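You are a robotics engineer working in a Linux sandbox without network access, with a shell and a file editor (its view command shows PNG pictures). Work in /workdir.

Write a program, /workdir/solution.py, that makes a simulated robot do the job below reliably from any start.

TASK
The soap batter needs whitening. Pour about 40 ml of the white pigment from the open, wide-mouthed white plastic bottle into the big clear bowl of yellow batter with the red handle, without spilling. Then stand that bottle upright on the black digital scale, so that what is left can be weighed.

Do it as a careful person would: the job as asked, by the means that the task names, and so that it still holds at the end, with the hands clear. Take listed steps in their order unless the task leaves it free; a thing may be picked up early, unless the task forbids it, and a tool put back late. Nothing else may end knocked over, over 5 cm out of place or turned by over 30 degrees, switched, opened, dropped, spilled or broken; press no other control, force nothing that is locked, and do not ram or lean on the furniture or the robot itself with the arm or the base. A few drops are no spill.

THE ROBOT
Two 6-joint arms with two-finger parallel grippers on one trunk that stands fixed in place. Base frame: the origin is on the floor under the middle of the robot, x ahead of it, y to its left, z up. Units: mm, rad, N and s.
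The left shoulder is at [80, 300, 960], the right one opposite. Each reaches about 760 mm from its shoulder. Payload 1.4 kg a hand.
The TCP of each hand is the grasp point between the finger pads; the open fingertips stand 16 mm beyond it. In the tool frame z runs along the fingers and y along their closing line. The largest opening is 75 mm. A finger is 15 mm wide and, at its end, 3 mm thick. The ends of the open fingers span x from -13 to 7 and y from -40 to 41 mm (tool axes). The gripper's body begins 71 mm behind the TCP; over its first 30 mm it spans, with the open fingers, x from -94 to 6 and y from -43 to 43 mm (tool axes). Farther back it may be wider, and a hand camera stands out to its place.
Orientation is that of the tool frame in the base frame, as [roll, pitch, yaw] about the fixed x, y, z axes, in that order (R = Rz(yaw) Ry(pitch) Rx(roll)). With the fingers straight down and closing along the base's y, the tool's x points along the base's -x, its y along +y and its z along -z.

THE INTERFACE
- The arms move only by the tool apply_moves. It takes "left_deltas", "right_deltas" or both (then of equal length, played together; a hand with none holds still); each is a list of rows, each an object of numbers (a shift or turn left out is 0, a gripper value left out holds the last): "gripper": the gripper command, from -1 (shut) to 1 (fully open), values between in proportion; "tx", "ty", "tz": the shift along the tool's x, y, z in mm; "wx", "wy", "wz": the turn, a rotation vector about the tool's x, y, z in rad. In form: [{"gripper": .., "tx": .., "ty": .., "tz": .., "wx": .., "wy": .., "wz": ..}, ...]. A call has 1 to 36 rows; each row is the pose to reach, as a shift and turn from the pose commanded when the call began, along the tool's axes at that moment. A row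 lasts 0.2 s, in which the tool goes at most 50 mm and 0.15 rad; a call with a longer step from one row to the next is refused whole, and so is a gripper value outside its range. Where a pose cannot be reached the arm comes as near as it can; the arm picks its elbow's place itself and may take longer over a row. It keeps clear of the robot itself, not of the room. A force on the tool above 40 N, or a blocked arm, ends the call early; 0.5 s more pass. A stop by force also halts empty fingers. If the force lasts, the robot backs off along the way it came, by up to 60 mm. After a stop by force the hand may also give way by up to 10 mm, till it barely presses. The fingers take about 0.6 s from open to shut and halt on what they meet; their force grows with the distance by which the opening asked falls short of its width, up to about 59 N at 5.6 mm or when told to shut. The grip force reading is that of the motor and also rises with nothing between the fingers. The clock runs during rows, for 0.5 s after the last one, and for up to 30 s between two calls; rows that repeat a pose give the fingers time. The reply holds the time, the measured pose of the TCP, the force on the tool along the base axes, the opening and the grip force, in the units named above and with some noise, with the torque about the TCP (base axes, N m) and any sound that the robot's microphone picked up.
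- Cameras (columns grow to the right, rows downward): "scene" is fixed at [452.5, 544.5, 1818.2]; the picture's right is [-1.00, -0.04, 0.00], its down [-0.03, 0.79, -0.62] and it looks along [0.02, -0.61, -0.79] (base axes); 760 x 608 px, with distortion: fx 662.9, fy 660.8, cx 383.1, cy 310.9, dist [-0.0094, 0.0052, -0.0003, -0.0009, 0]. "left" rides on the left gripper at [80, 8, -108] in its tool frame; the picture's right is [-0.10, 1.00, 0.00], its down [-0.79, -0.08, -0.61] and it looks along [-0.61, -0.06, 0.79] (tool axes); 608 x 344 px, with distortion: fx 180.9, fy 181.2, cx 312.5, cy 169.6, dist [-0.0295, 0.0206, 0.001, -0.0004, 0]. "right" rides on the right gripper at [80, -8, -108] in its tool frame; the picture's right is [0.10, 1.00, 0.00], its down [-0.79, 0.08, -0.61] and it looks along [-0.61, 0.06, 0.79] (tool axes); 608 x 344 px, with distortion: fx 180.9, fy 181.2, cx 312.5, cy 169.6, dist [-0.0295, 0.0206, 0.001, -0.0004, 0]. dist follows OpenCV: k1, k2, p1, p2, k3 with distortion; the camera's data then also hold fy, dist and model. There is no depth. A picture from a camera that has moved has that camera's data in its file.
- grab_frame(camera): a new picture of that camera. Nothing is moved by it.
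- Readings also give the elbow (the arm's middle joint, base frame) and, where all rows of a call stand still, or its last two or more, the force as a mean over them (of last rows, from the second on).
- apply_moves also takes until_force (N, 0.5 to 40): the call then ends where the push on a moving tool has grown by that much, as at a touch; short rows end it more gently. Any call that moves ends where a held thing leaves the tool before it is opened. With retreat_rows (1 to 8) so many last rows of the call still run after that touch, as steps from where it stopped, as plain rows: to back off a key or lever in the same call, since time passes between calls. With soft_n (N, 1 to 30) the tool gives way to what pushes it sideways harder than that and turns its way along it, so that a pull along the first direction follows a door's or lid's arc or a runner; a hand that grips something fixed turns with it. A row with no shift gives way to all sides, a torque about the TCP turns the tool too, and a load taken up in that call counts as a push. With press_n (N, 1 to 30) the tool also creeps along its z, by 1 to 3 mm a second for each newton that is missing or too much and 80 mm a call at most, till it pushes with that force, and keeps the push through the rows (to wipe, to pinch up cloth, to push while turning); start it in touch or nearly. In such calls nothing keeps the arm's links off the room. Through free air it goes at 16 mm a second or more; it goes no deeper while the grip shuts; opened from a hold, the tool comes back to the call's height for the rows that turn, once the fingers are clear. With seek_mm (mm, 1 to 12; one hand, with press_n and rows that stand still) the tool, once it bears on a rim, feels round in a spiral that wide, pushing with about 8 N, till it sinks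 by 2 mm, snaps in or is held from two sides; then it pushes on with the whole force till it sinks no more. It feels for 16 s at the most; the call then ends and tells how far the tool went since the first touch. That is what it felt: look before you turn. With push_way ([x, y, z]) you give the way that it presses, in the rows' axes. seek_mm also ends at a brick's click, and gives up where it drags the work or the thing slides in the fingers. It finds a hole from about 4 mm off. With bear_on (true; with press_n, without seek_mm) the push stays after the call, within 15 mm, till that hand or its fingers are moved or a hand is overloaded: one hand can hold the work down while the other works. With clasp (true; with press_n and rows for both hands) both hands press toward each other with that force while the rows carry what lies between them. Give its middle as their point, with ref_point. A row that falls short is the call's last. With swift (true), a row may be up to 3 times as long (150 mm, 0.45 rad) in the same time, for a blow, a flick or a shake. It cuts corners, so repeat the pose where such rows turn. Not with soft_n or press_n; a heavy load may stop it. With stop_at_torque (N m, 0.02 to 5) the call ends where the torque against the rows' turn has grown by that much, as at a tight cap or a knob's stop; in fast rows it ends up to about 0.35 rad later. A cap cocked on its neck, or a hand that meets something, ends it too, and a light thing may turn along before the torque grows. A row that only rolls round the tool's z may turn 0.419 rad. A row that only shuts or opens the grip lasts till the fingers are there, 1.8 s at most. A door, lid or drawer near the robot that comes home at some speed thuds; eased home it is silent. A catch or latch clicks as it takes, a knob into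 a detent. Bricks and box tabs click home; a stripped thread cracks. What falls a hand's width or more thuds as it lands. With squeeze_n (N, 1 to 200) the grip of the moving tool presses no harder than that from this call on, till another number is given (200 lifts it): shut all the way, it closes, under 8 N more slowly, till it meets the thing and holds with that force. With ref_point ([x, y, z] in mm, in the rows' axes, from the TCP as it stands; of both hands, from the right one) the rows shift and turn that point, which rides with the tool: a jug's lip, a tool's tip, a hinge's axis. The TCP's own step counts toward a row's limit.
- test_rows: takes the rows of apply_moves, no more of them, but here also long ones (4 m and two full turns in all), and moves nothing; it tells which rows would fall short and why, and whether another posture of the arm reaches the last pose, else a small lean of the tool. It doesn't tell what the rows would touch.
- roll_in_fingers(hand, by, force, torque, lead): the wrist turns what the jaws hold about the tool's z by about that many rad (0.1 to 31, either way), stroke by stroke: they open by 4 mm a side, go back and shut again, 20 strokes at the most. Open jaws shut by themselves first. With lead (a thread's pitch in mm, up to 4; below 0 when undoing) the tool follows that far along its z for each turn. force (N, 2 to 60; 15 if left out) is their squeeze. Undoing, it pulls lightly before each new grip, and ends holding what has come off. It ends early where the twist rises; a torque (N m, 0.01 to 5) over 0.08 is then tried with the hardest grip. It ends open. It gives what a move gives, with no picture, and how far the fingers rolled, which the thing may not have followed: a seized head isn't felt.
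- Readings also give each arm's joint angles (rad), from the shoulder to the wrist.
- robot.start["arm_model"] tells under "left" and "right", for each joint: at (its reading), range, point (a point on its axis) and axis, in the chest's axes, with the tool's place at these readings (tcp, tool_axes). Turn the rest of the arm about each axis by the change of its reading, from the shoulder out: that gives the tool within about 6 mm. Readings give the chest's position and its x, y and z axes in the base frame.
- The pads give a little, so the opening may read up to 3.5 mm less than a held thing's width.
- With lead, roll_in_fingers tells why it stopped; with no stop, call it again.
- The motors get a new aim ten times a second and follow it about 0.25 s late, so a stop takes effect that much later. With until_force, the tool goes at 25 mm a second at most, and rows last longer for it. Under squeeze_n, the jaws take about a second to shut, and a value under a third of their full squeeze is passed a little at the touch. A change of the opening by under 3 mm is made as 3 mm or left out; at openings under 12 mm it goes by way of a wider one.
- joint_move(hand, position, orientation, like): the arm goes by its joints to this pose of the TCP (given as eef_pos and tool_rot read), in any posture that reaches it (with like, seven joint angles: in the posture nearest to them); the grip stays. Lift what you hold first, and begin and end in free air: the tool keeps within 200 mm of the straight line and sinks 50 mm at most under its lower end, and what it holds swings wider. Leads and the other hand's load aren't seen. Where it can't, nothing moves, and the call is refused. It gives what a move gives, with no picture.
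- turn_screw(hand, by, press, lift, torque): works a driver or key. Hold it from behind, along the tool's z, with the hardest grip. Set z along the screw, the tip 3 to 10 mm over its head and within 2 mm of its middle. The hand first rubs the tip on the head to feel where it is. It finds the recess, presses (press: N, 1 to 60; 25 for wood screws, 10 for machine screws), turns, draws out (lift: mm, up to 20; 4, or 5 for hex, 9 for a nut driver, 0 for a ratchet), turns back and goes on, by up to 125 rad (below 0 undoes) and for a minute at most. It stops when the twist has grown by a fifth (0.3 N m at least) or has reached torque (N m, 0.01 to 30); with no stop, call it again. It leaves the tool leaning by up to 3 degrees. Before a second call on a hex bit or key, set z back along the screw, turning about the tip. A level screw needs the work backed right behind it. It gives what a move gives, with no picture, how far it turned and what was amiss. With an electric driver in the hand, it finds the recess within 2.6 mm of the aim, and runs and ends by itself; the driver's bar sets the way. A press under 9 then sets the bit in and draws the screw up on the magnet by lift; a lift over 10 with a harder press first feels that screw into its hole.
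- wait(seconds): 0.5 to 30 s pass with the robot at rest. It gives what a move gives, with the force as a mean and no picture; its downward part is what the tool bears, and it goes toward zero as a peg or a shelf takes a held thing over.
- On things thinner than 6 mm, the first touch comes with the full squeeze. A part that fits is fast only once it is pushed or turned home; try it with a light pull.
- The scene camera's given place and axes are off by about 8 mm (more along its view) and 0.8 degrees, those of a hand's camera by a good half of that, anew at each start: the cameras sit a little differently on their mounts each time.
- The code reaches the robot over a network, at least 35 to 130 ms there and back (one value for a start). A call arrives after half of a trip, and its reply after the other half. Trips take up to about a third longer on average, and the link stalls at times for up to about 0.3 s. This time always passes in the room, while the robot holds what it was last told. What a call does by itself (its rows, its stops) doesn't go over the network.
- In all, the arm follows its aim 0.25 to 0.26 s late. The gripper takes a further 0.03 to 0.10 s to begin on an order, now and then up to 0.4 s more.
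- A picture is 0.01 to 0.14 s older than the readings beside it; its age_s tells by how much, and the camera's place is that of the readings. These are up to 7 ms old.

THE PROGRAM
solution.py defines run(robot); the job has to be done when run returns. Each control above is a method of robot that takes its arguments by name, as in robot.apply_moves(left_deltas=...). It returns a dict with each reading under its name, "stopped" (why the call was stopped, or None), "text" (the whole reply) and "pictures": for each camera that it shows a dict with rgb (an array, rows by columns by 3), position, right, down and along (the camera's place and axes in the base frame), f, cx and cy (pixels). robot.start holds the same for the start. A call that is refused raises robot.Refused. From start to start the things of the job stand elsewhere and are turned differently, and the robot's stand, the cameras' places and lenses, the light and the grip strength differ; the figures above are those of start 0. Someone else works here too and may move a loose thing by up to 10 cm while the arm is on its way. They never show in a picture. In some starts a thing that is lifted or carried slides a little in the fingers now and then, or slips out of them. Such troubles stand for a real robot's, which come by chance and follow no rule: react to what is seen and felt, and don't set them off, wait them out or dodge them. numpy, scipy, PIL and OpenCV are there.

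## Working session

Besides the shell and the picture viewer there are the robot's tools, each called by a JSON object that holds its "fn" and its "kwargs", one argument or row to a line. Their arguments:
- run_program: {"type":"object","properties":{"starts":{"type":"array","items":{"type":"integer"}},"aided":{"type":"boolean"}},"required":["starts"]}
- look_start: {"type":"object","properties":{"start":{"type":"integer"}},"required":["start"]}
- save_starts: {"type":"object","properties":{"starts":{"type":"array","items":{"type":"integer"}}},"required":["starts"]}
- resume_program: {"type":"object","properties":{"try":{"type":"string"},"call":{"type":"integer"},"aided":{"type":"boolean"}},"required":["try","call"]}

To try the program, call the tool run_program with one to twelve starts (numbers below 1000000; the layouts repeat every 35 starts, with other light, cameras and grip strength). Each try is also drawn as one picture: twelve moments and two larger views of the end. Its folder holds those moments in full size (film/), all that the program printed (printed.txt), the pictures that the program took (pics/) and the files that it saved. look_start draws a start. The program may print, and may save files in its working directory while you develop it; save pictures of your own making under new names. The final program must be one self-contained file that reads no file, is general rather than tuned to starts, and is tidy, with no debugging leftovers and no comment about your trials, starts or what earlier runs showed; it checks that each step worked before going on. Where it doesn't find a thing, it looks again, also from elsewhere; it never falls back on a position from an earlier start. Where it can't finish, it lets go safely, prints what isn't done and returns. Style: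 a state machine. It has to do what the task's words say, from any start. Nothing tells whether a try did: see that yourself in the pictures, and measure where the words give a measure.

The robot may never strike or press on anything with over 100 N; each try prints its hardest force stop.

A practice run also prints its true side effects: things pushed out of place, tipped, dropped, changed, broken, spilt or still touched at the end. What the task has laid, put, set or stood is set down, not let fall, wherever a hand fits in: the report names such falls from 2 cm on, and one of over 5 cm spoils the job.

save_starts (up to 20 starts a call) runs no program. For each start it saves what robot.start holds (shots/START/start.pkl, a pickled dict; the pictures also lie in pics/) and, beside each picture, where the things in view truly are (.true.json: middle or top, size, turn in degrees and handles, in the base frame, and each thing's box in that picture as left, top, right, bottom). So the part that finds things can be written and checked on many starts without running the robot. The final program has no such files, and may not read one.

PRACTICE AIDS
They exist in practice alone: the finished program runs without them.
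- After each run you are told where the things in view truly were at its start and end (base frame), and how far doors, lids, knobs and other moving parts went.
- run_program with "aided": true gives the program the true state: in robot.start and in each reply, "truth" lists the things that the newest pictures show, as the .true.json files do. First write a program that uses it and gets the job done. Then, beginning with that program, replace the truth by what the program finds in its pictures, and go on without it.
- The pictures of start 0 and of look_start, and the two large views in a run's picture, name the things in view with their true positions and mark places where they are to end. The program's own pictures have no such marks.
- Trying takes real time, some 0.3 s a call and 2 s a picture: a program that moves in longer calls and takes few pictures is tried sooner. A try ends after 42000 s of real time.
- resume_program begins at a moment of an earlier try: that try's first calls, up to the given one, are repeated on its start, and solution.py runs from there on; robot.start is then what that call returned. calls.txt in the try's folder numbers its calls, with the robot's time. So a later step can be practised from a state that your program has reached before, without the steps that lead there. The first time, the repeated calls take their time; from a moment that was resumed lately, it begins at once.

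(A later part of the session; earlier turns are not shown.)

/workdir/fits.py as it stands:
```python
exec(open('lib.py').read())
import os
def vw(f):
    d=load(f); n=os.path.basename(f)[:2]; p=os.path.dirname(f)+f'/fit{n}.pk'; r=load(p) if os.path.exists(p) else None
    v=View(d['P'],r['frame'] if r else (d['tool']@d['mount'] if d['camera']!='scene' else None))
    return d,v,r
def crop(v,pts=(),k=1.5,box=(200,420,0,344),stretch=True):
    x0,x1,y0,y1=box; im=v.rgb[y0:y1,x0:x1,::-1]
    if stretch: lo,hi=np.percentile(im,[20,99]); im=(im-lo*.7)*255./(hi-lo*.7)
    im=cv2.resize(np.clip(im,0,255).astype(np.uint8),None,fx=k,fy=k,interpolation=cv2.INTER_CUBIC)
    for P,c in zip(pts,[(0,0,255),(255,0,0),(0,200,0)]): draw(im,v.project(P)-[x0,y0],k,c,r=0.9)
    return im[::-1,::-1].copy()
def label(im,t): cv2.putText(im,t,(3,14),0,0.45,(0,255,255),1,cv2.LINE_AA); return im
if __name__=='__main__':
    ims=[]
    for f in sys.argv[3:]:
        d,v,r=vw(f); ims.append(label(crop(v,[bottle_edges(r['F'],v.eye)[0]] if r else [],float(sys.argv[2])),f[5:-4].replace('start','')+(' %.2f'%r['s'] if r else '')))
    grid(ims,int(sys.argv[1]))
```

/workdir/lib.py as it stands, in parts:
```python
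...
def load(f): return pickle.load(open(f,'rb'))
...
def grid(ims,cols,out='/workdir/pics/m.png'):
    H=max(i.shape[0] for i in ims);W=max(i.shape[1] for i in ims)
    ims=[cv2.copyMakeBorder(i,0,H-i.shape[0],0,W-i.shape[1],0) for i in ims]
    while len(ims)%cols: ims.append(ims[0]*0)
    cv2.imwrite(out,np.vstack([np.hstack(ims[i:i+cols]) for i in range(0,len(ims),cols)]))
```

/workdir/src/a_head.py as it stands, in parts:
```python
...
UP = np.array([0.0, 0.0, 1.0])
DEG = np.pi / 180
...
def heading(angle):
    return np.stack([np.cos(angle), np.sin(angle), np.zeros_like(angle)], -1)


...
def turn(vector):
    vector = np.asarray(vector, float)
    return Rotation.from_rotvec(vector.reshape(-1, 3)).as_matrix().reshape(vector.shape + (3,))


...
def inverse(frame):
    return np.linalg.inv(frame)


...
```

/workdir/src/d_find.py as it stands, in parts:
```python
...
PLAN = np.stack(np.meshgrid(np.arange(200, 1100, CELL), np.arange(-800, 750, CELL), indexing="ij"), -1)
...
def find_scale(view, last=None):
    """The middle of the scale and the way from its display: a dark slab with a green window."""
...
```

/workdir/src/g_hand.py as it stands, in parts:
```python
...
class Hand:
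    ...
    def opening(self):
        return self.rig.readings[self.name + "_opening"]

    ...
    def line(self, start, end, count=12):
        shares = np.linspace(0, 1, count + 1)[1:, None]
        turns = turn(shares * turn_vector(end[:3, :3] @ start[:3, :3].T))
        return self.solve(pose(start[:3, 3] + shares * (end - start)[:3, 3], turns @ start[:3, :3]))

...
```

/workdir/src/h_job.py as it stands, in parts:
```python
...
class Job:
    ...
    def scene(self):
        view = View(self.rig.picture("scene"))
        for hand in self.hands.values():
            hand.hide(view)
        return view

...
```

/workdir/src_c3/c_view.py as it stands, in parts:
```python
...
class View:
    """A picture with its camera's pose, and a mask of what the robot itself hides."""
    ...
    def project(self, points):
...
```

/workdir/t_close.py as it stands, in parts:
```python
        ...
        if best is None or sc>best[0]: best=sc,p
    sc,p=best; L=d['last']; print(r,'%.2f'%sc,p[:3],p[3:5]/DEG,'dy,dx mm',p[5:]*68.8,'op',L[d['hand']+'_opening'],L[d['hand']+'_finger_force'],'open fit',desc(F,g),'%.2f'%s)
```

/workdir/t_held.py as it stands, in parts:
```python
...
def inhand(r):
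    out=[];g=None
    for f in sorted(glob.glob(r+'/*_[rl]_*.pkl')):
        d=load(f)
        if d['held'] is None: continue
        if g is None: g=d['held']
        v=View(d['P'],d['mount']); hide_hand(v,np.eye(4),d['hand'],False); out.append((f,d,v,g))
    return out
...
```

{"fn": "run_program", "kwargs": {
  "starts": [45],
  "aided": true
}}

```text
start 45: the program ran to its end; ended at 203 s after 137 calls; force stops 0; side effects: none; picture: runs/017_start45/film.png
truly, at the start (base frame, mm): titanium dioxide bottle middle [550.0, -10.0, 975.0], turned -90.0 degrees; batter bowl middle [529.0, -200.0, 965.0], turned -176.0 degrees; digital scale pan top [568.0, 130.0, 918.0], turned -90.0 degrees; digital scale tare button middle [464.0, 75.0, 919.0], slid to -0.0 (shut 0.0, open 2.0); digital scale middle [550.0, 130.0, 909.0], turned -90.0 degrees; nozzle cap middle [550.0, -500.0, 926.0], turned -90.0 degrees
truly, at the end (base frame, mm): titanium dioxide bottle middle [570.0, 129.0, 993.0], turned -38.0 degrees; batter bowl middle [529.0, -200.0, 965.0], turned -176.0 degrees; digital scale pan top [568.0, 130.0, 918.0], turned -90.0 degrees; digital scale tare button middle [464.0, 75.0, 919.0], slid to -0.0 (shut 0.0, open 2.0); digital scale middle [550.0, 130.0, 909.0], turned -90.0 degrees
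truly, parts that move: digital scale tare button slides from 0 (shut) to 2 (open) mm: -0 at the start, -0 to -0 on the way, -0 at the end
About 39 ml of pigment have been poured.
The bottle stands on the scale.
```

```bash
cd /workdir && cat > lg.sh <<'E'
#!/bin/bash
grep -E '^(LAYOUT|PICK|PLAN|LEVEL|STATE (after|give_up))|OUT_OF' $1/log.txt | cut -c1-${2:-230}
E
chmod +x lg.sh; ./lg.sh runs/017_start45; grep -E 'gauge |fit' runs/017_start45/log.txt | cut -c1-90 | grep -v 'fit.*measure'; cat > disp.py <<'E'
__name__='x'; exec(open('fits.py').read()); ims=[]
for r in sys.argv[1:]:
    f=sorted(glob.glob(r+'/pics/*scene.png'))[-1]; P=json.load(open(f[:-3]+'json')); P['rgb']=cv2.imread(f)[:,:,::-1]; v=View(P); sc=find_scale(v); p=sc.place-86*heading(sc.yaw)
    g=np.stack(np.meshgrid(np.arange(50,-50,-.5),np.arange(26,-26,-.5)),-1)[...,::-1]
    u=v.project(p+np.concatenate([g,0*g[...,:1]],-1)@turn(sc.yaw*UP).T).astype(np.float32); im=cv2.remap(v.rgb,u,None,cv2.INTER_LANCZOS4).mean(2)
    im=im+1.2*(im-cv2.GaussianBlur(im,(0,0),4)); lo,hi=np.percentile(im,[30,99.5]); im=cv2.cvtColor(np.clip((im-lo)*255/(hi-lo),0,255).astype(np.uint8),cv2.COLOR_GRAY2BGR)
    if os.path.exists(r+'/display.png'): im=np.vstack([im,cv2.imread(r+'/display.png')[45:155,40:240]])
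    ims.append(label(im,r.split('_')[-1]))
grid(ims,min(6,len(ims)))
E
python3 disp.py runs/017_start45
```

```text
LAYOUT bowl [ 520. -224. 1030.] 186 s1.66 scale [544. 112. 918.] 0 s2.61 bottle [546. -30. 900.] 0 s1.71
PICK right pitch 20 h 96 offset [  7.7 -30.2  -5.5] skew [-2.  4.  0.]
PLAN pitch 23 tcp [ 2.1 -0.3 94.7] side -50 cost 0.1
LEVEL 258.2 poured 0.0 (portion 0.0, predicted 0.0) bias 3.5 gaugebias 2.5 
LEVEL 233.4 poured 24.7 (portion 24.7, predicted 20.9) bias 4.0 gaugebias 2.9 (array([0. , 1.3, 2.5, 3.8, 4.6, 5.4, 6.2, 7. , 8. ]), array([61.6, 64.1, 66.6, 69.3, 69.3, 69.3, 69.9, 69.9, 69.9]))
LEVEL 225.8 poured 32.4 (portion 7.6, predicted 11.0) bias 3.5 gaugebias 2.7 (array([0. , 1.1, 2.3, 3.1, 3.9, 4.7, 5.5, 6.3]), array([63.2, 65.8, 68.4, 69.9, 70. , 70. , 70. , 70.1]))
LEVEL 222.3 poured 35.8 (portion 3.5, predicted 5.5) bias 3.1 gaugebias 2.4 (array([0. , 1.2, 2.4, 3.2, 4. , 4.8]), array([64.5, 67.2, 70. , 70.4, 70.4, 70.6]))
LEVEL 218.7 poured 39.4 (portion 3.6, predicted 3.5) bias 3.1 gaugebias 2.5 (array([0. , 1.2, 2.4, 3.2, 4. ]), array([64.9, 67.6, 70.1, 71.1, 71.1]))
PLAN pitch 23 tcp [ 0.9 -0.3 94.8] Stand(place=array([562., 112., 918.]), yaw=np.float64(0.7147547336168897), cost=np.float64(0.10687155869569681))
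LAYOUT bowl [ 520. -224. 1030.] 186 s1.65 scale [544. 112. 918.] 0 s2.36 bottle [566. 112. 918.] 0 s2.24
   fit 3 aim.sight_bottle 0.63 [-1.8 36.2 13.7] [ 2.6 -3.6  0. ]
   fit 5 approach.sight_bottle 0.72 [ 2.4 -2.2 -0.9] [-0.1  1.2  0. ]
   fit 6 approach.sight_bottle 0.72 [ 2.9 -3.1  1.6] [-0.2 -0.6 -0. ]
   fit 7 approach.sight_bottle 0.64 [ 1.5 -0.2  3.3] [ 0.   1.5 -0. ]
   fit 8 approach.sight_bottle 0.60 [-0.1 -0.6 -0. ] [-0.9  0.5  0. ]
   fit 9 carry 0.52 [0.1 0.4 1.2] [-0.1 -3.3 -0. ]
   gauge 11 V 258.8 tilt 33.8 read 31.4 q 0.91
   gauge 12 V 255.5 tilt 40.0 read 38.3 q 0.84
   gauge 13 V 253.2 tilt 48.0 read 45.1 q 0.81
   gauge 14 V 265.1 tilt 55.4 read 52.2 q 0.60
   gauge 16 V 232.8 tilt 35.1 read 32.6 q 0.87
   gauge 17 V 230.6 tilt 40.9 read 38.2 q 0.91
   gauge 18 V 232.4 tilt 47.9 read 45.0 q 0.67
   gauge 19 V 237.9 tilt 55.7 read 52.3 q 0.72
   gauge 21 V 226.1 tilt 35.0 read 32.5 q 0.82
   gauge 22 V 226.4 tilt 40.7 read 38.1 q 0.86
   gauge 23 V 224.7 tilt 48.5 read 45.2 q 0.69
   gauge 24 V 226.1 tilt 54.4 read 52.3 q 0.69
   gauge 26 V 222.4 tilt 34.9 read 32.5 q 0.81
   gauge 27 V 220.9 tilt 40.7 read 38.2 q 0.87
   gauge 28 V 223.4 tilt 47.5 read 45.0 q 0.74
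   gauge 29 V 222.6 tilt 54.1 read 52.0 q 0.67
   gauge 31 V 218.0 tilt 34.4 read 32.3 q 0.81
   gauge 32 V 216.6 tilt 40.8 read 38.4 q 0.90
   gauge 33 V 216.5 tilt 48.2 read 45.3 q 0.66
   gauge 34 V 223.8 tilt 54.8 read 52.2 q 0.65
   fit 35 carry 0.46 [ 1.1 -0.2 -0.1] [-0.1  0.4  0. ]
   fit 38 set_down 0.50 [0.  0.6 0.4] [ 1.  -0.8 -0. ]
   fit 39 release 0.69 [ 3.7 -1.3  7.6] [-1.  -0.4  0. ]
```

View /workdir/pics/m.png

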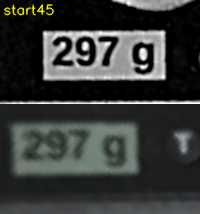

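{"fn": "run_program", "kwargs": {
  "starts": [41,38,42,44,35,36,39,37],
  "aided": true
}}

```text
start 41: the program ran to its end; ended at 122 s after 61 calls; force stops 0; side effects: none; picture: runs/018_start41/film.png
truly, at the start (base frame, mm): titanium dioxide bottle middle [600.0, 140.0, 975.0], turned -90.0 degrees; batter bowl middle [627.0, -112.0, 965.0], turned 166.0 degrees; digital scale pan top [618.0, 280.0, 918.0], turned -90.0 degrees; digital scale tare button middle [514.0, 225.0, 919.0], slid to -0.0 (shut 0.0, open 2.0); digital scale middle [600.0, 280.0, 909.0], turned -90.0 degrees; nozzle cap middle [600.0, -350.0, 926.0], turned -90.0 degrees
truly, at the end (base frame, mm): titanium dioxide bottle middle [526.0, 95.0, 975.0], turned -113.0 degrees; batter bowl middle [627.0, -112.0, 965.0], turned 166.0 degrees; digital scale pan top [618.0, 280.0, 918.0], turned -90.0 degrees; nozzle cap middle [600.0, -350.0, 926.0], turned -90.0 degrees; digital scale middle [600.0, 280.0, 909.0], turned -90.0 degrees; wide spatula middle [667.0, -680.0, 904.0], turned -89.0 degrees
truly, parts that move: digital scale tare button slides from 0 (shut) to 2 (open) mm: -0 at the start, -0 to -0 on the way, -0 at the end
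Giving up: the bottle was not found.
About 0 ml of pigment have been poured.
Not done: pouring 40 ml.
Not done: standing the bottle on the scale.

start 38: the program ran to its end; ended at 252 s after 162 calls; force stops 0; side effects: none; picture: runs/018_start38/film.png
truly, at the start (base frame, mm): titanium dioxide bottle middle [689.0, -103.0, 975.0], turned 86.0 degrees; batter bowl middle [715.0, -299.0, 965.0], turned 92.0 degrees; digital scale pan top [618.0, 80.0, 918.0], turned -90.0 degrees; digital scale tare button middle [514.0, 25.0, 919.0], slid to -0.0 (shut 0.0, open 2.0); digital scale middle [600.0, 80.0, 909.0], turned -90.0 degrees; nozzle cap middle [600.0, -550.0, 926.0], turned -90.0 degrees
truly, at the end (base frame, mm): titanium dioxide bottle middle [627.0, 75.0, 993.0], turned 142.0 degrees; batter bowl middle [715.0, -299.0, 965.0], turned 91.0 degrees; digital scale pan top [618.0, 80.0, 918.0], turned -90.0 degrees; digital scale tare button middle [514.0, 25.0, 919.0], slid to -0.0 (shut 0.0, open 2.0); digital scale middle [600.0, 80.0, 909.0], turned -90.0 degrees
truly, parts that move: digital scale tare button slides from 0 (shut) to 2 (open) mm: -0 at the start, -0 to -0 on the way, -0 at the end
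Trouble: the bowl seems to have been moved.
About 43 ml of pigment have been poured.
The bottle stands on the scale.

start 42: the program ran to its end; ended at 578 s after 376 calls; force stops 0; side effects: none; picture: runs/018_start42/film.png
truly, at the start (base frame, mm): titanium dioxide bottle middle [707.0, 19.0, 975.0], turned -129.0 degrees; batter bowl middle [616.0, -209.0, 965.0], turned -162.0 degrees; digital scale pan top [618.0, 180.0, 918.0], turned -90.0 degrees; digital scale tare button middle [514.0, 125.0, 919.0], slid to -0.0 (shut 0.0, open 2.0); digital scale middle [600.0, 180.0, 909.0], turned -90.0 degrees; nozzle cap middle [600.0, -450.0, 926.0], turned -90.0 degrees
truly, at the end (base frame, mm): titanium dioxide bottle middle [527.0, 14.0, 975.0], turned -133.0 degrees; batter bowl middle [616.0, -209.0, 965.0], turned -162.0 degrees; digital scale pan top [618.0, 180.0, 918.0], turned -90.0 degrees; nozzle cap middle [600.0, -450.0, 926.0], turned -90.0 degrees; digital scale tare button middle [514.0, 125.0, 919.0], slid to -0.0 (shut 0.0, open 2.0); digital scale middle [600.0, 180.0, 909.0], turned -90.0 degrees
truly, parts that move: digital scale tare button slides from 0 (shut) to 2 (open) mm: -0 at the start, -0 to -0 on the way, -0 at the end
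Trouble: the bottle has slid so far that the stream would wet a finger.
Giving up: no more pigment comes out.
About 35 ml of pigment have been poured.
Not done: pouring 40 ml.
Not done: standing the bottle on the scale.

start 44: the program ran to its end; ended at 216 s after 147 calls; force stops 0; side effects: none; picture: runs/018_start44/film.png
truly, at the start (base frame, mm): titanium dioxide bottle middle [600.0, 40.0, 975.0], turned -90.0 degrees; batter bowl middle [710.0, -183.0, 965.0], turned 95.0 degrees; digital scale pan top [618.0, 180.0, 918.0], turned -90.0 degrees; digital scale tare button middle [514.0, 125.0, 919.0], slid to -0.0 (shut 0.0, open 2.0); digital scale middle [600.0, 180.0, 909.0], turned -90.0 degrees; nozzle cap middle [600.0, -450.0, 926.0], turned -90.0 degrees
truly, at the end (base frame, mm): titanium dioxide bottle middle [593.0, 154.0, 993.0], turned -82.0 degrees; batter bowl middle [710.0, -183.0, 965.0], turned 95.0 degrees; digital scale tare button middle [514.0, 125.0, 919.0], slid to -0.0 (shut 0.0, open 2.0); digital scale middle [600.0, 180.0, 909.0], turned -90.0 degrees
truly, parts that move: digital scale tare button slides from 0 (shut) to 2 (open) mm: -0 at the start, -0 to -0 on the way, -0 at the end
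About 44 ml of pigment have been poured.
The bottle stands on the scale.

start 35: the program ran to its end; ended at 452 s after 269 calls; force stops 0; side effects: none; picture: runs/018_start35/film.png
truly, at the start (base frame, mm): titanium dioxide bottle middle [618.0, 43.0, 975.0], turned 89.0 degrees; batter bowl middle [556.0, -149.0, 965.0], turned -174.0 degrees; digital scale pan top [618.0, 180.0, 918.0], turned -90.0 degrees; digital scale tare button middle [514.0, 125.0, 919.0], slid to -0.0 (shut 0.0, open 2.0); digital scale middle [600.0, 180.0, 909.0], turned -90.0 degrees; nozzle cap middle [600.0, -450.0, 926.0], turned -90.0 degrees
truly, at the end (base frame, mm): titanium dioxide bottle middle [418.0, 7.0, 975.0], turned 66.0 degrees; batter bowl middle [556.0, -149.0, 965.0], turned -174.0 degrees; digital scale pan top [618.0, 180.0, 918.0], turned -90.0 degrees; nozzle cap middle [600.0, -450.0, 926.0], turned -90.0 degrees; digital scale middle [600.0, 180.0, 909.0], turned -90.0 degrees; digital scale tare button middle [514.0, 125.0, 919.0], slid to -0.0 (shut 0.0, open 2.0)
truly, parts that move: digital scale tare button slides from 0 (shut) to 2 (open) mm: -0 at the start, -0 to -0 on the way, -0 at the end
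Trouble: the left hand was stopped: stopped in row 8 (left hand): the held thing left the tool; the commanded pose is now the measured one.
Giving up: no hand gets a hold of the bottle.
About 0 ml of pigment have been poured.
Not done: pouring 40 ml.
Not done: standing the bottle on the scale.

start 36: the program ran to its end; ended at 658 s after 378 calls; force stops 0; side effects: none; picture: runs/018_start36/film.png
truly, at the start (base frame, mm): titanium dioxide bottle middle [550.0, -10.0, 975.0], turned -90.0 degrees; batter bowl middle [535.0, -229.0, 965.0], turned 158.0 degrees; digital scale pan top [568.0, 130.0, 918.0], turned -90.0 degrees; digital scale tare button middle [464.0, 75.0, 919.0], slid to -0.0 (shut 0.0, open 2.0); digital scale middle [550.0, 130.0, 909.0], turned -90.0 degrees; nozzle cap middle [550.0, -500.0, 926.0], turned -90.0 degrees
truly, at the end (base frame, mm): titanium dioxide bottle middle [552.0, -12.0, 975.0], turned -45.0 degrees; batter bowl middle [535.0, -229.0, 965.0], turned 158.0 degrees; digital scale pan top [568.0, 130.0, 918.0], turned -90.0 degrees; nozzle cap middle [550.0, -500.0, 926.0], turned -90.0 degrees; digital scale middle [550.0, 130.0, 909.0], turned -90.0 degrees; digital scale tare button middle [464.0, 75.0, 919.0], slid to -0.0 (shut 0.0, open 2.0)
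truly, parts that move: digital scale tare button slides from 0 (shut) to 2 (open) mm: -0 at the start, -0 to -0 on the way, -0 at the end
Trouble: the bottle seems to have been moved.
Trouble: the bowl seems to have been moved.
Trouble: the bowl seems to have been moved.
Trouble: the bowl seems to have been moved.
Giving up: no more pigment comes out.
About 29 ml of pigment have been poured.
Not done: pouring 40 ml.
Not done: standing the bottle on the scale.

start 39: the program ran to its end; ended at 427 s after 271 calls; force stops 0; side effects: none; picture: runs/018_start39/film.png
truly, at the start (base frame, mm): titanium dioxide bottle middle [550.0, -60.0, 975.0], turned -90.0 degrees; batter bowl middle [602.0, -313.0, 965.0], turned 108.0 degrees; digital scale pan top [568.0, 80.0, 918.0], turned -90.0 degrees; digital scale tare button middle [464.0, 25.0, 919.0], slid to -0.0 (shut 0.0, open 2.0); nozzle cap middle [550.0, -550.0, 926.0], turned -90.0 degrees; digital scale middle [550.0, 80.0, 909.0], turned -90.0 degrees
truly, at the end (base frame, mm): titanium dioxide bottle middle [578.0, 81.0, 993.0], turned -68.0 degrees; batter bowl middle [602.0, -313.0, 965.0], turned 108.0 degrees; nozzle cap middle [550.0, -550.0, 926.0], turned -90.0 degrees
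truly, parts that move: digital scale tare button slides from 0 (shut) to 2 (open) mm: -0 at the start, -0 to -0 on the way, -0 at the end
Giving up: the scale was not found.
About 45 ml of pigment have been poured.
Not done: standing the bottle on the scale.

start 37: the program ran to its end; ended at 286 s after 175 calls; force stops 0; side effects: none; picture: runs/018_start37/film.png
truly, at the start (base frame, mm): titanium dioxide bottle middle [470.0, 35.0, 975.0], turned 59.0 degrees; batter bowl middle [581.0, -203.0, 965.0], turned -70.0 degrees; digital scale pan top [568.0, 180.0, 918.0], turned -90.0 degrees; digital scale tare button middle [464.0, 125.0, 919.0], slid to -0.0 (shut 0.0, open 2.0); digital scale middle [550.0, 180.0, 909.0], turned -90.0 degrees; nozzle cap middle [550.0, -450.0, 926.0], turned -90.0 degrees
truly, at the end (base frame, mm): titanium dioxide bottle middle [575.0, 176.0, 993.0], turned 69.0 degrees; batter bowl middle [581.0, -203.0, 965.0], turned -70.0 degrees; nozzle cap middle [550.0, -450.0, 926.0], turned -90.0 degrees; digital scale middle [550.0, 180.0, 909.0], turned -90.0 degrees; digital scale tare button middle [464.0, 125.0, 919.0], slid to -0.0 (shut 0.0, open 2.0); wide spatula middle [617.0, -780.0, 904.0], turned -89.0 degrees
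truly, parts that move: digital scale tare button slides from 0 (shut) to 2 (open) mm: -0 at the start, -0 to -0 on the way, -0 at the end
Giving up: the scale was not found.
About 38 ml of pigment have been poured.
Not done: standing the bottle on the scale.
```

```bash
cd /workdir; for s in 41 38 44 35 39 37; do echo "== $s"; ./lg.sh runs/018_start$s 150; done
```

```text
== 41
LAYOUT bowl [ 600.  -80. 1030.] 168 s1.54 scale [584. 300. 918.] 0 s2.27 bottle [585. 163. 900.] 0 s1.43
PICK left pitch 15 h 99 offset [-26.3  37.9 -21.8] skew [ 0.5 -1.4  0. ]
PLAN pitch 15 tcp [ 3.1  0.4 97.8] Stand(place=array([500., 120., 900.]), yaw=np.float64(-0.42618122671798025), cost=np.float64(4.981224513828489))
STATE give_up t=118 the bottle was not found
LAYOUT bowl [ 600.  -80. 1030.] 168 s1.54 scale [584. 300. 918.] 0 s2.27 bottle [500. 120. 900.] 0 s1.00
== 38
LAYOUT bowl [ 732. -316. 1030.] 90 s1.53 scale [612.  64. 918.] 0 s2.47 bottle [ 703. -121.  900.] 0 s1.14
PICK right pitch 15 h 99 offset [ 11.2 -25.   -4.4] skew [0.7 1.  0. ]
STATE after t=32 the bowl seems to have been moved
LAYOUT bowl [ 732. -316. 1030.] 90 s1.52 scale [612.  64. 918.] 0 s2.44 bottle [ 703. -121.  900.] 0 s1.14
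PLAN pitch 18 tcp [ -0.4  -0.1 103.9] Stand(place=array([ 560., -100.,  900.]), yaw=np.float64(0.42635506306622406), cost=np.float64(6.384845844700243
LAYOUT bowl [ 732. -316. 1030.] 90 s1.51 scale [612.  64. 918.] 0 s2.47 bottle [ 554. -102.  900.] 0 s1.36
PICK right pitch 15 h 99 offset [ 10.3 -24.6  -1.6] skew [-0.4  2.6 -0. ]
PLAN pitch 15 tcp [ 1.1 -0.8 98.3] side -65 cost 1.7
LEVEL 257.8 poured 0.0 (portion 0.0, predicted 0.0) bias 1.7 gaugebias 0.7 
LEVEL 238.5 poured 19.3 (portion 19.3, predicted 0.0) bias 3.0 gaugebias 2.0 
LEVEL 237.3 poured 20.5 (portion 1.2, predicted 10.4) bias 0.9 gaugebias 2.0 (array([0. , 1.2, 2.4, 3.2, 3.9, 4.7, 5.5]), array([64.1, 67.1, 68.9, 70.
LEVEL 214.7 poured 43.2 (portion 22.7, predicted 13.4) bias 2.3 gaugebias 2.1 (array([0. , 1.2, 2.4, 3.7, 4.5, 5.2, 6. ]), array([66.1, 69.1, 71.3, 73
PLAN pitch 24 tcp [  2.   -0.2 102.1] Stand(place=array([623.4,  59.5, 918. ]), yaw=np.float64(0.6015863159373187), cost=np.float64(0.6208179756000394
LAYOUT bowl [ 732. -316. 1030.] 90 s1.52 scale [612.  64. 918.] 0 s2.07 bottle [636.  61. 918.] 0 s1.59
== 44
LAYOUT bowl [ 708. -168. 1030.] 96 s1.75 scale [596. 192. 918.] 0 s2.50 bottle [596.  52. 900.] 0 s1.49
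PICK right pitch 15 h 99 offset [-1.7  4.3  7.7] skew [0.1 2.9 0. ]
PLAN pitch 12 tcp [-2.3 -1.1 95.3] side -65 cost 1.1
LEVEL 257.8 poured 0.0 (portion 0.0, predicted 0.0) bias 0.9 gaugebias -0.1 
LEVEL 242.4 poured 15.5 (portion 15.5, predicted 20.9) bias 0.2 gaugebias -0.2 (array([0. , 1.2, 2.6, 3.8, 4.5, 5.4, 6.2, 7. , 7.9]), array([64.7, 67.
LEVEL 224.8 poured 33.0 (portion 17.5, predicted 17.5) bias 0.2 gaugebias -0.1 (array([0. , 1.2, 2.4, 3.6, 4.4, 5.2, 6. , 6.8]), array([66.4, 69.4, 71
LEVEL 214.1 poured 43.8 (portion 10.8, predicted 6.3) bias 1.2 gaugebias -0.2 (array([0. , 1.2, 2.4, 3.2, 4. ]), array([68.4, 71. , 72.7, 74.8, 74.7])
PLAN pitch 16 tcp [  2.6   0.3 100.1] Stand(place=array([589.7, 171.2, 918. ]), yaw=np.float64(0.7964694786435135), cost=np.float64(4.674992438664156)
LAYOUT bowl [ 708. -168. 1030.] 96 s1.74 scale [596. 192. 918.] 0 s2.24 bottle [589. 173. 918.] 0 s1.50
== 35
LAYOUT bowl [ 552. -140. 1030.] 186 s1.76 scale [604. 184. 918.] 0 s2.37 bottle [624.  53. 900.] 0 s1.23
PICK left pitch 15 h 99 offset [ 2.5 18.8 -6.3] skew [ 2.3 -0.3  0. ]
PLAN pitch 18 tcp [  7.2  -0.2 101.3] Stand(place=array([500.,  40., 900.]), yaw=np.float64(-0.8166865789286333), cost=np.float64(4.6766692885794985))
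LAYOUT bowl [ 552. -140. 1030.] 186 s1.76 scale [604. 184. 918.] 0 s2.40 bottle [507.  37. 900.] 0 s1.32
PICK left pitch 15 h 99 offset [  1.9  23.9 -21.9] skew [-1.  -1.9 -0.1]
PLAN pitch 20 tcp [ 1.6 -0.1 97.7] Stand(place=array([480.,  40., 900.]), yaw=np.float64(-0.5841529472642075), cost=np.float64(4.494968262347454))
LAYOUT bowl [ 552. -140. 1030.] 186 s1.76 scale [604. 184. 918.] 0 s2.40 bottle [478.  39. 900.] 0 s1.19
PICK left pitch 15 h 99 offset [15.  15.6 -4.1] skew [2.5 2.2 0. ]
PLAN pitch 18 tcp [ 0.8 -0.2 97.8] Stand(place=array([460.,  40., 900.]), yaw=np.float64(-0.6035786303517865), cost=np.float64(4.416206449658781))
LAYOUT bowl [ 552. -140. 1030.] 186 s1.76 scale [604. 184. 918.] 0 s2.38 bottle [461.  38. 900.] 0 s1.32
PICK left pitch 15 h 99 offset [19.1 10.1 -4. ] skew [3.5 3.1 0.1]
PLAN pitch 18 tcp [  4.6   0.2 102.1] Stand(place=array([440.,  40., 900.]), yaw=np.float64(-0.6292416981654523), cost=np.float64(4.385305991224239))
LAYOUT bowl [ 552. -140. 1030.] 186 s1.76 scale [604. 184. 918.] 0 s2.41 bottle [440.  37. 900.] 0 s1.17
PICK left pitch 15 h 99 offset [14.3 11.8 -1.7] skew [3.2 2.3 0.1]
PLAN pitch 20 tcp [ 3.   0.1 97.7] Stand(place=array([420.,  20., 900.]), yaw=np.float64(-0.6909383527667232), cost=np.float64(4.385305991224208))
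LAYOUT bowl [ 552. -140. 1030.] 186 s1.76 scale [604. 184. 918.] 0 s2.55 bottle [421.  18. 900.] 0 s1.36
PICK left pitch 15 h 99 offset [10.  18.2  1.3] skew [2.8 1.5 0.1]
STATE after t=370 the left hand was stopped: stopped in row 8 (left hand): the held thing left the tool; the commanded pose is now the measured one
LAYOUT bowl [ 552. -140. 1030.] 186 s1.76 scale [604. 184. 918.] 0 s2.58 bottle [435.   1. 900.] 0 s1.32
PICK left pitch 15 h 99 offset [21.5  5.3 -4. ] skew [4.7 2.7 0.1]
PLAN pitch 16 tcp [  3.   -0.5 101.2] Stand(place=array([420.,  20., 900.]), yaw=np.float64(-0.6884080175570915), cost=np.float64(4.388636695455027))
LAYOUT bowl [ 552. -140. 1030.] 186 s1.76 scale [604. 184. 918.] 0 s2.56 bottle [424.  14. 900.] 0 s1.29
STATE give_up t=447 no hand gets a hold of the bottle
PICK left pitch 15 h 99 offset [  9.7   8.3 -12.9] skew [0.8 1.6 0. ]
== 39
LAYOUT bowl [ 588. -312. 1030.] 108 s1.50 scale [544.  76. 918.] 0 s2.32 bottle [537. -65. 900.] 0 s1.78
PICK right pitch 20 h 96 offset [-9.7 -4.1  1.3] skew [-1.6  2.9  0. ]
PLAN pitch 22 tcp [ 3.4 -0.5 99. ] side 58 cost 0.7
LEVEL 257.4 poured 0.0 (portion 0.0, predicted 0.0) bias -0.8 gaugebias -1.8 
LEVEL 234.4 poured 23.0 (portion 23.0, predicted 20.0) bias -0.4 gaugebias -1.5 (array([0. , 1.2, 2.4, 3.2, 4.1, 4.9, 5.8, 6.6, 7.4]), array([66.5, 69
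LEVEL 228.0 poured 29.4 (portion 6.5, predicted 12.6) bias -1.3 gaugebias -1.9 (array([0. , 1.2, 2.4, 3.2, 4. , 4.8, 5.7, 6.5]), array([68.5, 70.8, 73
LEVEL 228.1 poured 29.3 (portion -0.1, predicted 7.2) bias -2.9 gaugebias -4.1 (array([0. , 1.2, 2.4, 3.3, 4.1, 4.9]), array([69.8, 72.3, 74.8, 74.9, 
LEVEL 227.0 poured 30.4 (portion 1.1, predicted 8.6) bias -4.2 gaugebias -4.2 (array([0. , 1.2, 2.4, 3.2, 4.1, 4.9, 5.7]), array([71.1, 73.7, 76.2, 76
LEVEL 225.8 poured 31.6 (portion 1.2, predicted 0.0) bias -1.8 gaugebias -2.8 
LEVEL 223.9 poured 33.6 (portion 2.0, predicted 4.9) bias -2.5 gaugebias -2.9 (array([0. , 1.2, 2.4, 3.2, 4.1]), array([70.4, 73. , 75.4, 76. , 76. ])
LEVEL 220.6 poured 36.8 (portion 3.3, predicted 7.2) bias -3.3 gaugebias -3.0 (array([0. , 1.2, 2.4, 3.3, 4.1, 4.9]), array([71.2, 73.8, 76.2, 76.9, 7
LEVEL 212.0 poured 45.4 (portion 8.6, predicted 0.0) bias -0.5 gaugebias -1.5 
PLAN pitch 44 tcp [ 8.  -0.1 98.6] Stand(place=array([537., -65., 900.]), yaw=np.float64(0.4578196665980634), cost=np.float64(4.498762579107794))
LAYOUT bowl [ 588. -312. 1030.] 108 s1.51 scale [544.  76. 918.] 0 s2.32 bottle [546. -62. 900.] 0 s1.84
PICK right pitch 25 h 86 offset [-4.3 -5.7  2.6] skew [-1.5  3.6  0. ]
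PLAN pitch 26 tcp [-0.2 -0.2 97.3] Stand(place=array([562.,  76., 918.]), yaw=np.float64(0.6411129526317418), cost=np.float64(0.008947656437335853))
STATE give_up t=422 the scale was not found
LAYOUT bowl [ 588. -312. 1030.] 108 s1.51 scale [544.  76. 918.] 0 s2.32 bottle [562.  76. 918.] 0 s1.00
== 37
LAYOUT bowl [ 576. -212. 1030.] 288 s1.48 scale [544. 176. 918.] 0 s1.97 bottle [458.  35. 900.] 0 s1.46
PICK right pitch 20 h 96 offset [-17.2  16.2   9.1] skew [-1.4 -1.6  0. ]
PLAN pitch 26 tcp [-1.3  0.  99.1] side 58 cost 0.6
LEVEL 254.1 poured 0.0 (portion 0.0, predicted 0.0) bias -0.3 gaugebias -1.3 
LEVEL 240.1 poured 13.9 (portion 13.9, predicted 19.7) bias -1.1 gaugebias -1.1 (array([0. , 1.1, 2.3, 3.5, 4.2, 5. , 5.8, 6.5, 7.3]), array([66. , 68
LEVEL 220.4 poured 33.7 (portion 19.8, predicted 19.0) bias -1.0 gaugebias -1.0 (array([0. , 1.2, 2.4, 3.1, 3.9, 4.7, 5.5, 6.3, 7.1]), array([68.6, 70
LEVEL 216.2 poured 37.8 (portion 4.1, predicted 6.0) bias -1.4 gaugebias -0.8 (array([0. , 1.2, 2.3, 3.1, 3.9, 4.6]), array([69.7, 72.4, 74.8, 75.6, 7
PLAN pitch 32 tcp [ -0.5  -0.5 102.6] Stand(place=array([458.,  35., 900.]), yaw=np.float64(0.6765476636492158), cost=np.float64(4.752765569997647))
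LAYOUT bowl [ 576. -212. 1030.] 288 s1.50 scale [544. 176. 918.] 0 s2.00 bottle [474.  51. 900.] 0 s1.49
PICK left pitch 25 h 86 offset [-14.8  -6.5  11.7] skew [ 1.8 -2.4  0. ]
PLAN pitch 26 tcp [ 2.9  0.1 87.5] Stand(place=array([562., 176., 918.]), yaw=np.float64(-0.22879908092049514), cost=np.float64(0.0))
STATE give_up t=281 the scale was not found
LAYOUT bowl [ 576. -212. 1030.] 288 s1.50 scale [544. 176. 918.] 0 s2.00 bottle [562. 176. 918.] 0 s1.00
```

```bash
cd /workdir && for s in 42 36; do echo "== $s"; ./lg.sh runs/018_start$s 260 | sed 's/array//g; s/, /,/g'; done; python3 disp.py runs/018_start{38,44,39,37}
```

```text
== 42
LAYOUT bowl [ 620. -200. 1030.] 192 s1.24 scale [608. 180. 918.] 0 s2.53 bottle [717.  17. 900.] 0 s1.24
PICK left pitch 15 h 99 offset [ 8.4  2.5 -2.7] skew [-0.  -0.1  0. ]
PLAN pitch 17 tcp [ 4.7 -0.3 97.7] Stand(place=([540.,  0.,900.]),yaw=np.float64(-0.559425348792481),cost=np.float64(4.585202651858218))
LAYOUT bowl [ 620. -200. 1030.] 192 s1.23 scale [608. 180. 918.] 0 s2.52 bottle [540.   4. 900.] 0 s1.25
PICK right pitch 15 h 99 offset [ 9.8 -2.9  2.6] skew [0.1 1.5 0. ]
PLAN pitch 17 tcp [  1.7  -0.8 100. ] side -58 cost 0.3
LEVEL 256.0 poured 0.0 (portion 0.0,predicted 0.0) bias 2.3 gaugebias 1.3 
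LEVEL 247.3 poured 8.7 (portion 8.7,predicted 21.0) bias 0.7 gaugebias 0.4 (([0. ,1.3,2.5,3.7,4.6,5.4,6.4,7.3,8.2]),([63.4,65.8,68.3,70.4,70.4,70.9,70.9,71.2,71.4]))
LEVEL 237.5 poured 18.5 (portion 9.8,predicted 0.0) bias 2.3 gaugebias 1.3 
LEVEL 233.5 poured 22.5 (portion 4.0,predicted 0.0) bias 2.4 gaugebias 1.4 
LEVEL 233.9 poured 22.1 (portion -0.4,predicted 8.9) bias 0.5 gaugebias 0.6 (([0. ,1.2,2.5,3.3,4.2,5. ,5.8]),([65.4,67.7,70.2,71.1,71.1,71.2,72.1]))
LEVEL 234.9 poured 21.1 (portion -1.0,predicted 0.0) bias 2.6 gaugebias 1.6 
LEVEL 233.2 poured 22.8 (portion 1.7,predicted 8.8) bias 1.4 gaugebias 1.3 (([0. ,1.2,2.5,3.3,4.2,5. ,5.9]),([64.5,67.1,69.7,71. ,71. ,71.1,71. ]))
LEVEL 227.4 poured 28.6 (portion 5.8,predicted 13.9) bias 0.2 gaugebias -0.8 (([0. ,1.2,2.5,3.3,4.2,5. ,5.9,6.7]),([66.4,68.3,71.1,72.3,73. ,73. ,73.1,73.3]))
LEVEL 223.8 poured 32.2 (portion 3.5,predicted 0.0) bias 3.3 gaugebias 2.3 
STATE after t=370 the bottle has slid so far that the stream would wet a finger
LAYOUT bowl [ 620. -204. 1030.] 192 s1.24 scale [608. 180. 918.] 0 s2.54 bottle [540.   4. 900.] 0 s1.25
PLAN pitch 45 tcp [  3.5  -0.  102.6] Stand(place=([520.,  0.,900.]),yaw=np.float64(0.5886455962434249),cost=np.float64(4.553331853067546))
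LAYOUT bowl [ 620. -204. 1030.] 192 s1.23 scale [608. 180. 918.] 0 s2.51 bottle [527.   5. 900.] 0 s1.35
PICK right pitch 15 h 99 offset [10.6 -1.7  1.1] skew [0.2 1.8 0. ]
PLAN pitch 17 tcp [ 0.8 -0.2 97.9] side 58 cost 0.1
LEVEL 226.3 poured 29.7 (portion -2.4,predicted 0.0) bias -0.6 gaugebias -1.6 
LEVEL 225.4 poured 30.6 (portion 0.8,predicted 5.0) bias -1.6 gaugebias -1.6 (([0. ,1.2,2.7,3.5,4.3]),([68.9,72. ,74.4,74.4,74.8]))
LEVEL 220.8 poured 35.2 (portion 4.6,predicted 0.0) bias -1.4 gaugebias -2.4 
STATE give_up t=539 no more pigment comes out
== 36
LAYOUT bowl [ 504. -248. 1030.] 162 s1.50 scale [524. 104. 918.] 0 s2.14 bottle [528. -28. 900.] 0 s1.45
PICK right pitch 25 h 86 offset [-27.2 -16.3   1.1] skew [1.6 0.4 0. ]
STATE after t=16 the bottle seems to have been moved
LAYOUT bowl [ 508. -216. 1030.] 168 s1.26 scale [524. 104. 918.] 0 s2.14 bottle [528. -28. 900.] 0 s1.49
STATE after t=76 the bowl seems to have been moved
LAYOUT bowl [ 512. -212. 1030.] 162 s1.26 scale [524. 100. 918.] 355 s2.15 bottle [528. -28. 900.] 0 s1.50
STATE after t=132 the bowl seems to have been moved
LAYOUT bowl [ 512. -212. 1030.] 162 s1.25 scale [524. 100. 918.] 355 s2.14 bottle [528. -28. 900.] 0 s1.47
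STATE after t=188 the bowl seems to have been moved
LAYOUT bowl [ 512. -220. 1030.] 168 s1.26 scale [524. 100. 918.] 0 s2.15 bottle [528. -28. 900.] 0 s1.47
PICK right pitch 20 h 96 offset [-36.4 -14.5  -8.3] skew [ 1.1 -2.4  0. ]
PLAN pitch 21 tcp [-0.8 -0.1 95.1] side -50 cost 0.0
LEVEL 250.5 poured 0.0 (portion 0.0,predicted 0.0) bias 1.6 gaugebias 0.6 
LEVEL 240.4 poured 10.1 (portion 10.1,predicted 20.5) bias 0.2 gaugebias -0.4 (([0. ,1.2,2.5,3.7,4.5,5.4,6.2,7.1,7.9]),([64.2,66.8,69.7,71.1,71.5,72.1,72.1,72.5,72.7]))
LEVEL 228.3 poured 22.2 (portion 12.1,predicted 21.6) bias -1.0 gaugebias -0.6 (([0. ,1.2,2.5,3.9,4.8,5.7,6.5,7.4,8.2]),([66.9,69.1,71.4,74. ,74.1,74.1,74.2,74.7,74.7]))
LEVEL 223.0 poured 27.5 (portion 5.3,predicted 0.0) bias 1.0 gaugebias -0.0 
LEVEL 217.7 poured 32.8 (portion 5.3,predicted 0.0) bias 2.5 gaugebias 1.5 
LEVEL 223.4 poured 27.1 (portion -5.7,predicted 4.4) bias 1.5 gaugebias -0.2 (([0. ,1.3,2.5,3.4,4.2]),([66.2,68.7,71.5,71.9,72.3]))
LEVEL 220.0 poured 30.5 (portion 3.4,predicted 0.0) bias 2.8 gaugebias 1.8 
LEVEL 221.5 poured 29.1 (portion -1.4,predicted 6.3) bias 1.3 gaugebias 0.1 (([0. ,1.3,2.5,3.8,5.1,6.4,7.2,8.2]),([60. ,62. ,64.5,66.6,69.3,71.4,71.6,72.2]))
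LEVEL 220.8 poured 29.7 (portion 0.7,predicted 0.0) bias 2.6 gaugebias 1.6 
LEVEL 222.2 poured 28.3 (portion -1.5,predicted 5.9) bias 1.6 gaugebias 0.8 (([ 0. , 1.2, 2.5, 3.7, 5.1, 6.4, 7.6, 8.9,10.1,11.4,12.2,13.1,14.2]),([56.5,58.6,60.8,62.9,64.6,66.3,67.8,69.7,69.8,71.2,71.5,71.7,71.8]))
LEVEL 221.3 poured 29.2 (portion 0.9,predicted 4.3) bias 0.9 gaugebias 1.2 (([ 0. , 1.6, 2.8, 4.1, 5.3, 6.8, 8.2, 9.5,10.9,12.2,13.2,14. ,15.1,15.9]),([57.3,59.2,61.8,63.3,65.9,67.4,68.4,69.9,70.9,71.7,71.9,71.7,72.5,72.6]
STATE give_up t=620 no more pigment comes out
```

View /workdir/pics/m.png

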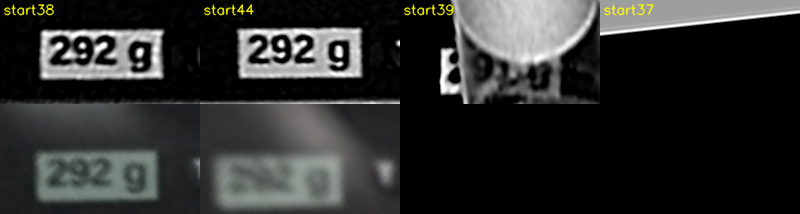

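```bash
cd /workdir && cat > t_creep.py <<'E'
__name__='x'; exec(open('fits.py').read())
W,H=620,230; ims=[]
for r in sys.argv[1:]:
    im=np.full((H,W,3),255,np.uint8); O=[]
    for f in sorted(glob.glob(r+'/*_[rl]_*.pkl'),key=lambda f:int(os.path.basename(f).split('_')[0])):
        d=load(f); n=os.path.basename(f).split('_')[0]; p=f'{r}/fit{n}.pk'
        if d['held'] is None or not os.path.exists(p): continue
        F=load(p); g=inverse(inverse(d['tool'])@F['F']); O.append((d['last']['time_s'],np.arcsin(-g[2,2])/DEG,g[2,3]-70,np.arccos(F['F'][2,2])/DEG,d['last'][d['hand']+'_opening'],d['last'][d['hand']+'_finger_force'],F['s']))
    O=np.array(O); sx=(W-20)/max(O[-1,0],250)
    for y in range(0,60,10): cv2.line(im,(0,H-10-int(y*3.6)),(W,H-10-int(y*3.6)),(220,220,220)); cv2.putText(im,str(y),(0,H-12-int(y*3.6)),0,.35,0)
    for k,c in ((1,(0,0,255)),(2,(255,0,0)),(3,(0,170,0))):
        for o in O: cv2.circle(im,(int(15+o[0]*sx),int(H-10-o[k]*3.6)),2,c,-1)
    cv2.putText(im,r[5:]+' op %.1f F %.0f T %.0f'%(np.median(O[:,4]),np.median(O[:,5]),max(O[-1,0],250)),(30,14),0,.45,0); ims.append(im)
grid(ims,3)
E
python3 t_creep.py runs/017_start45 runs/018_start{38,44,39,37,42,36} runs/016_start{7,8}
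```

```text
(no output)
```

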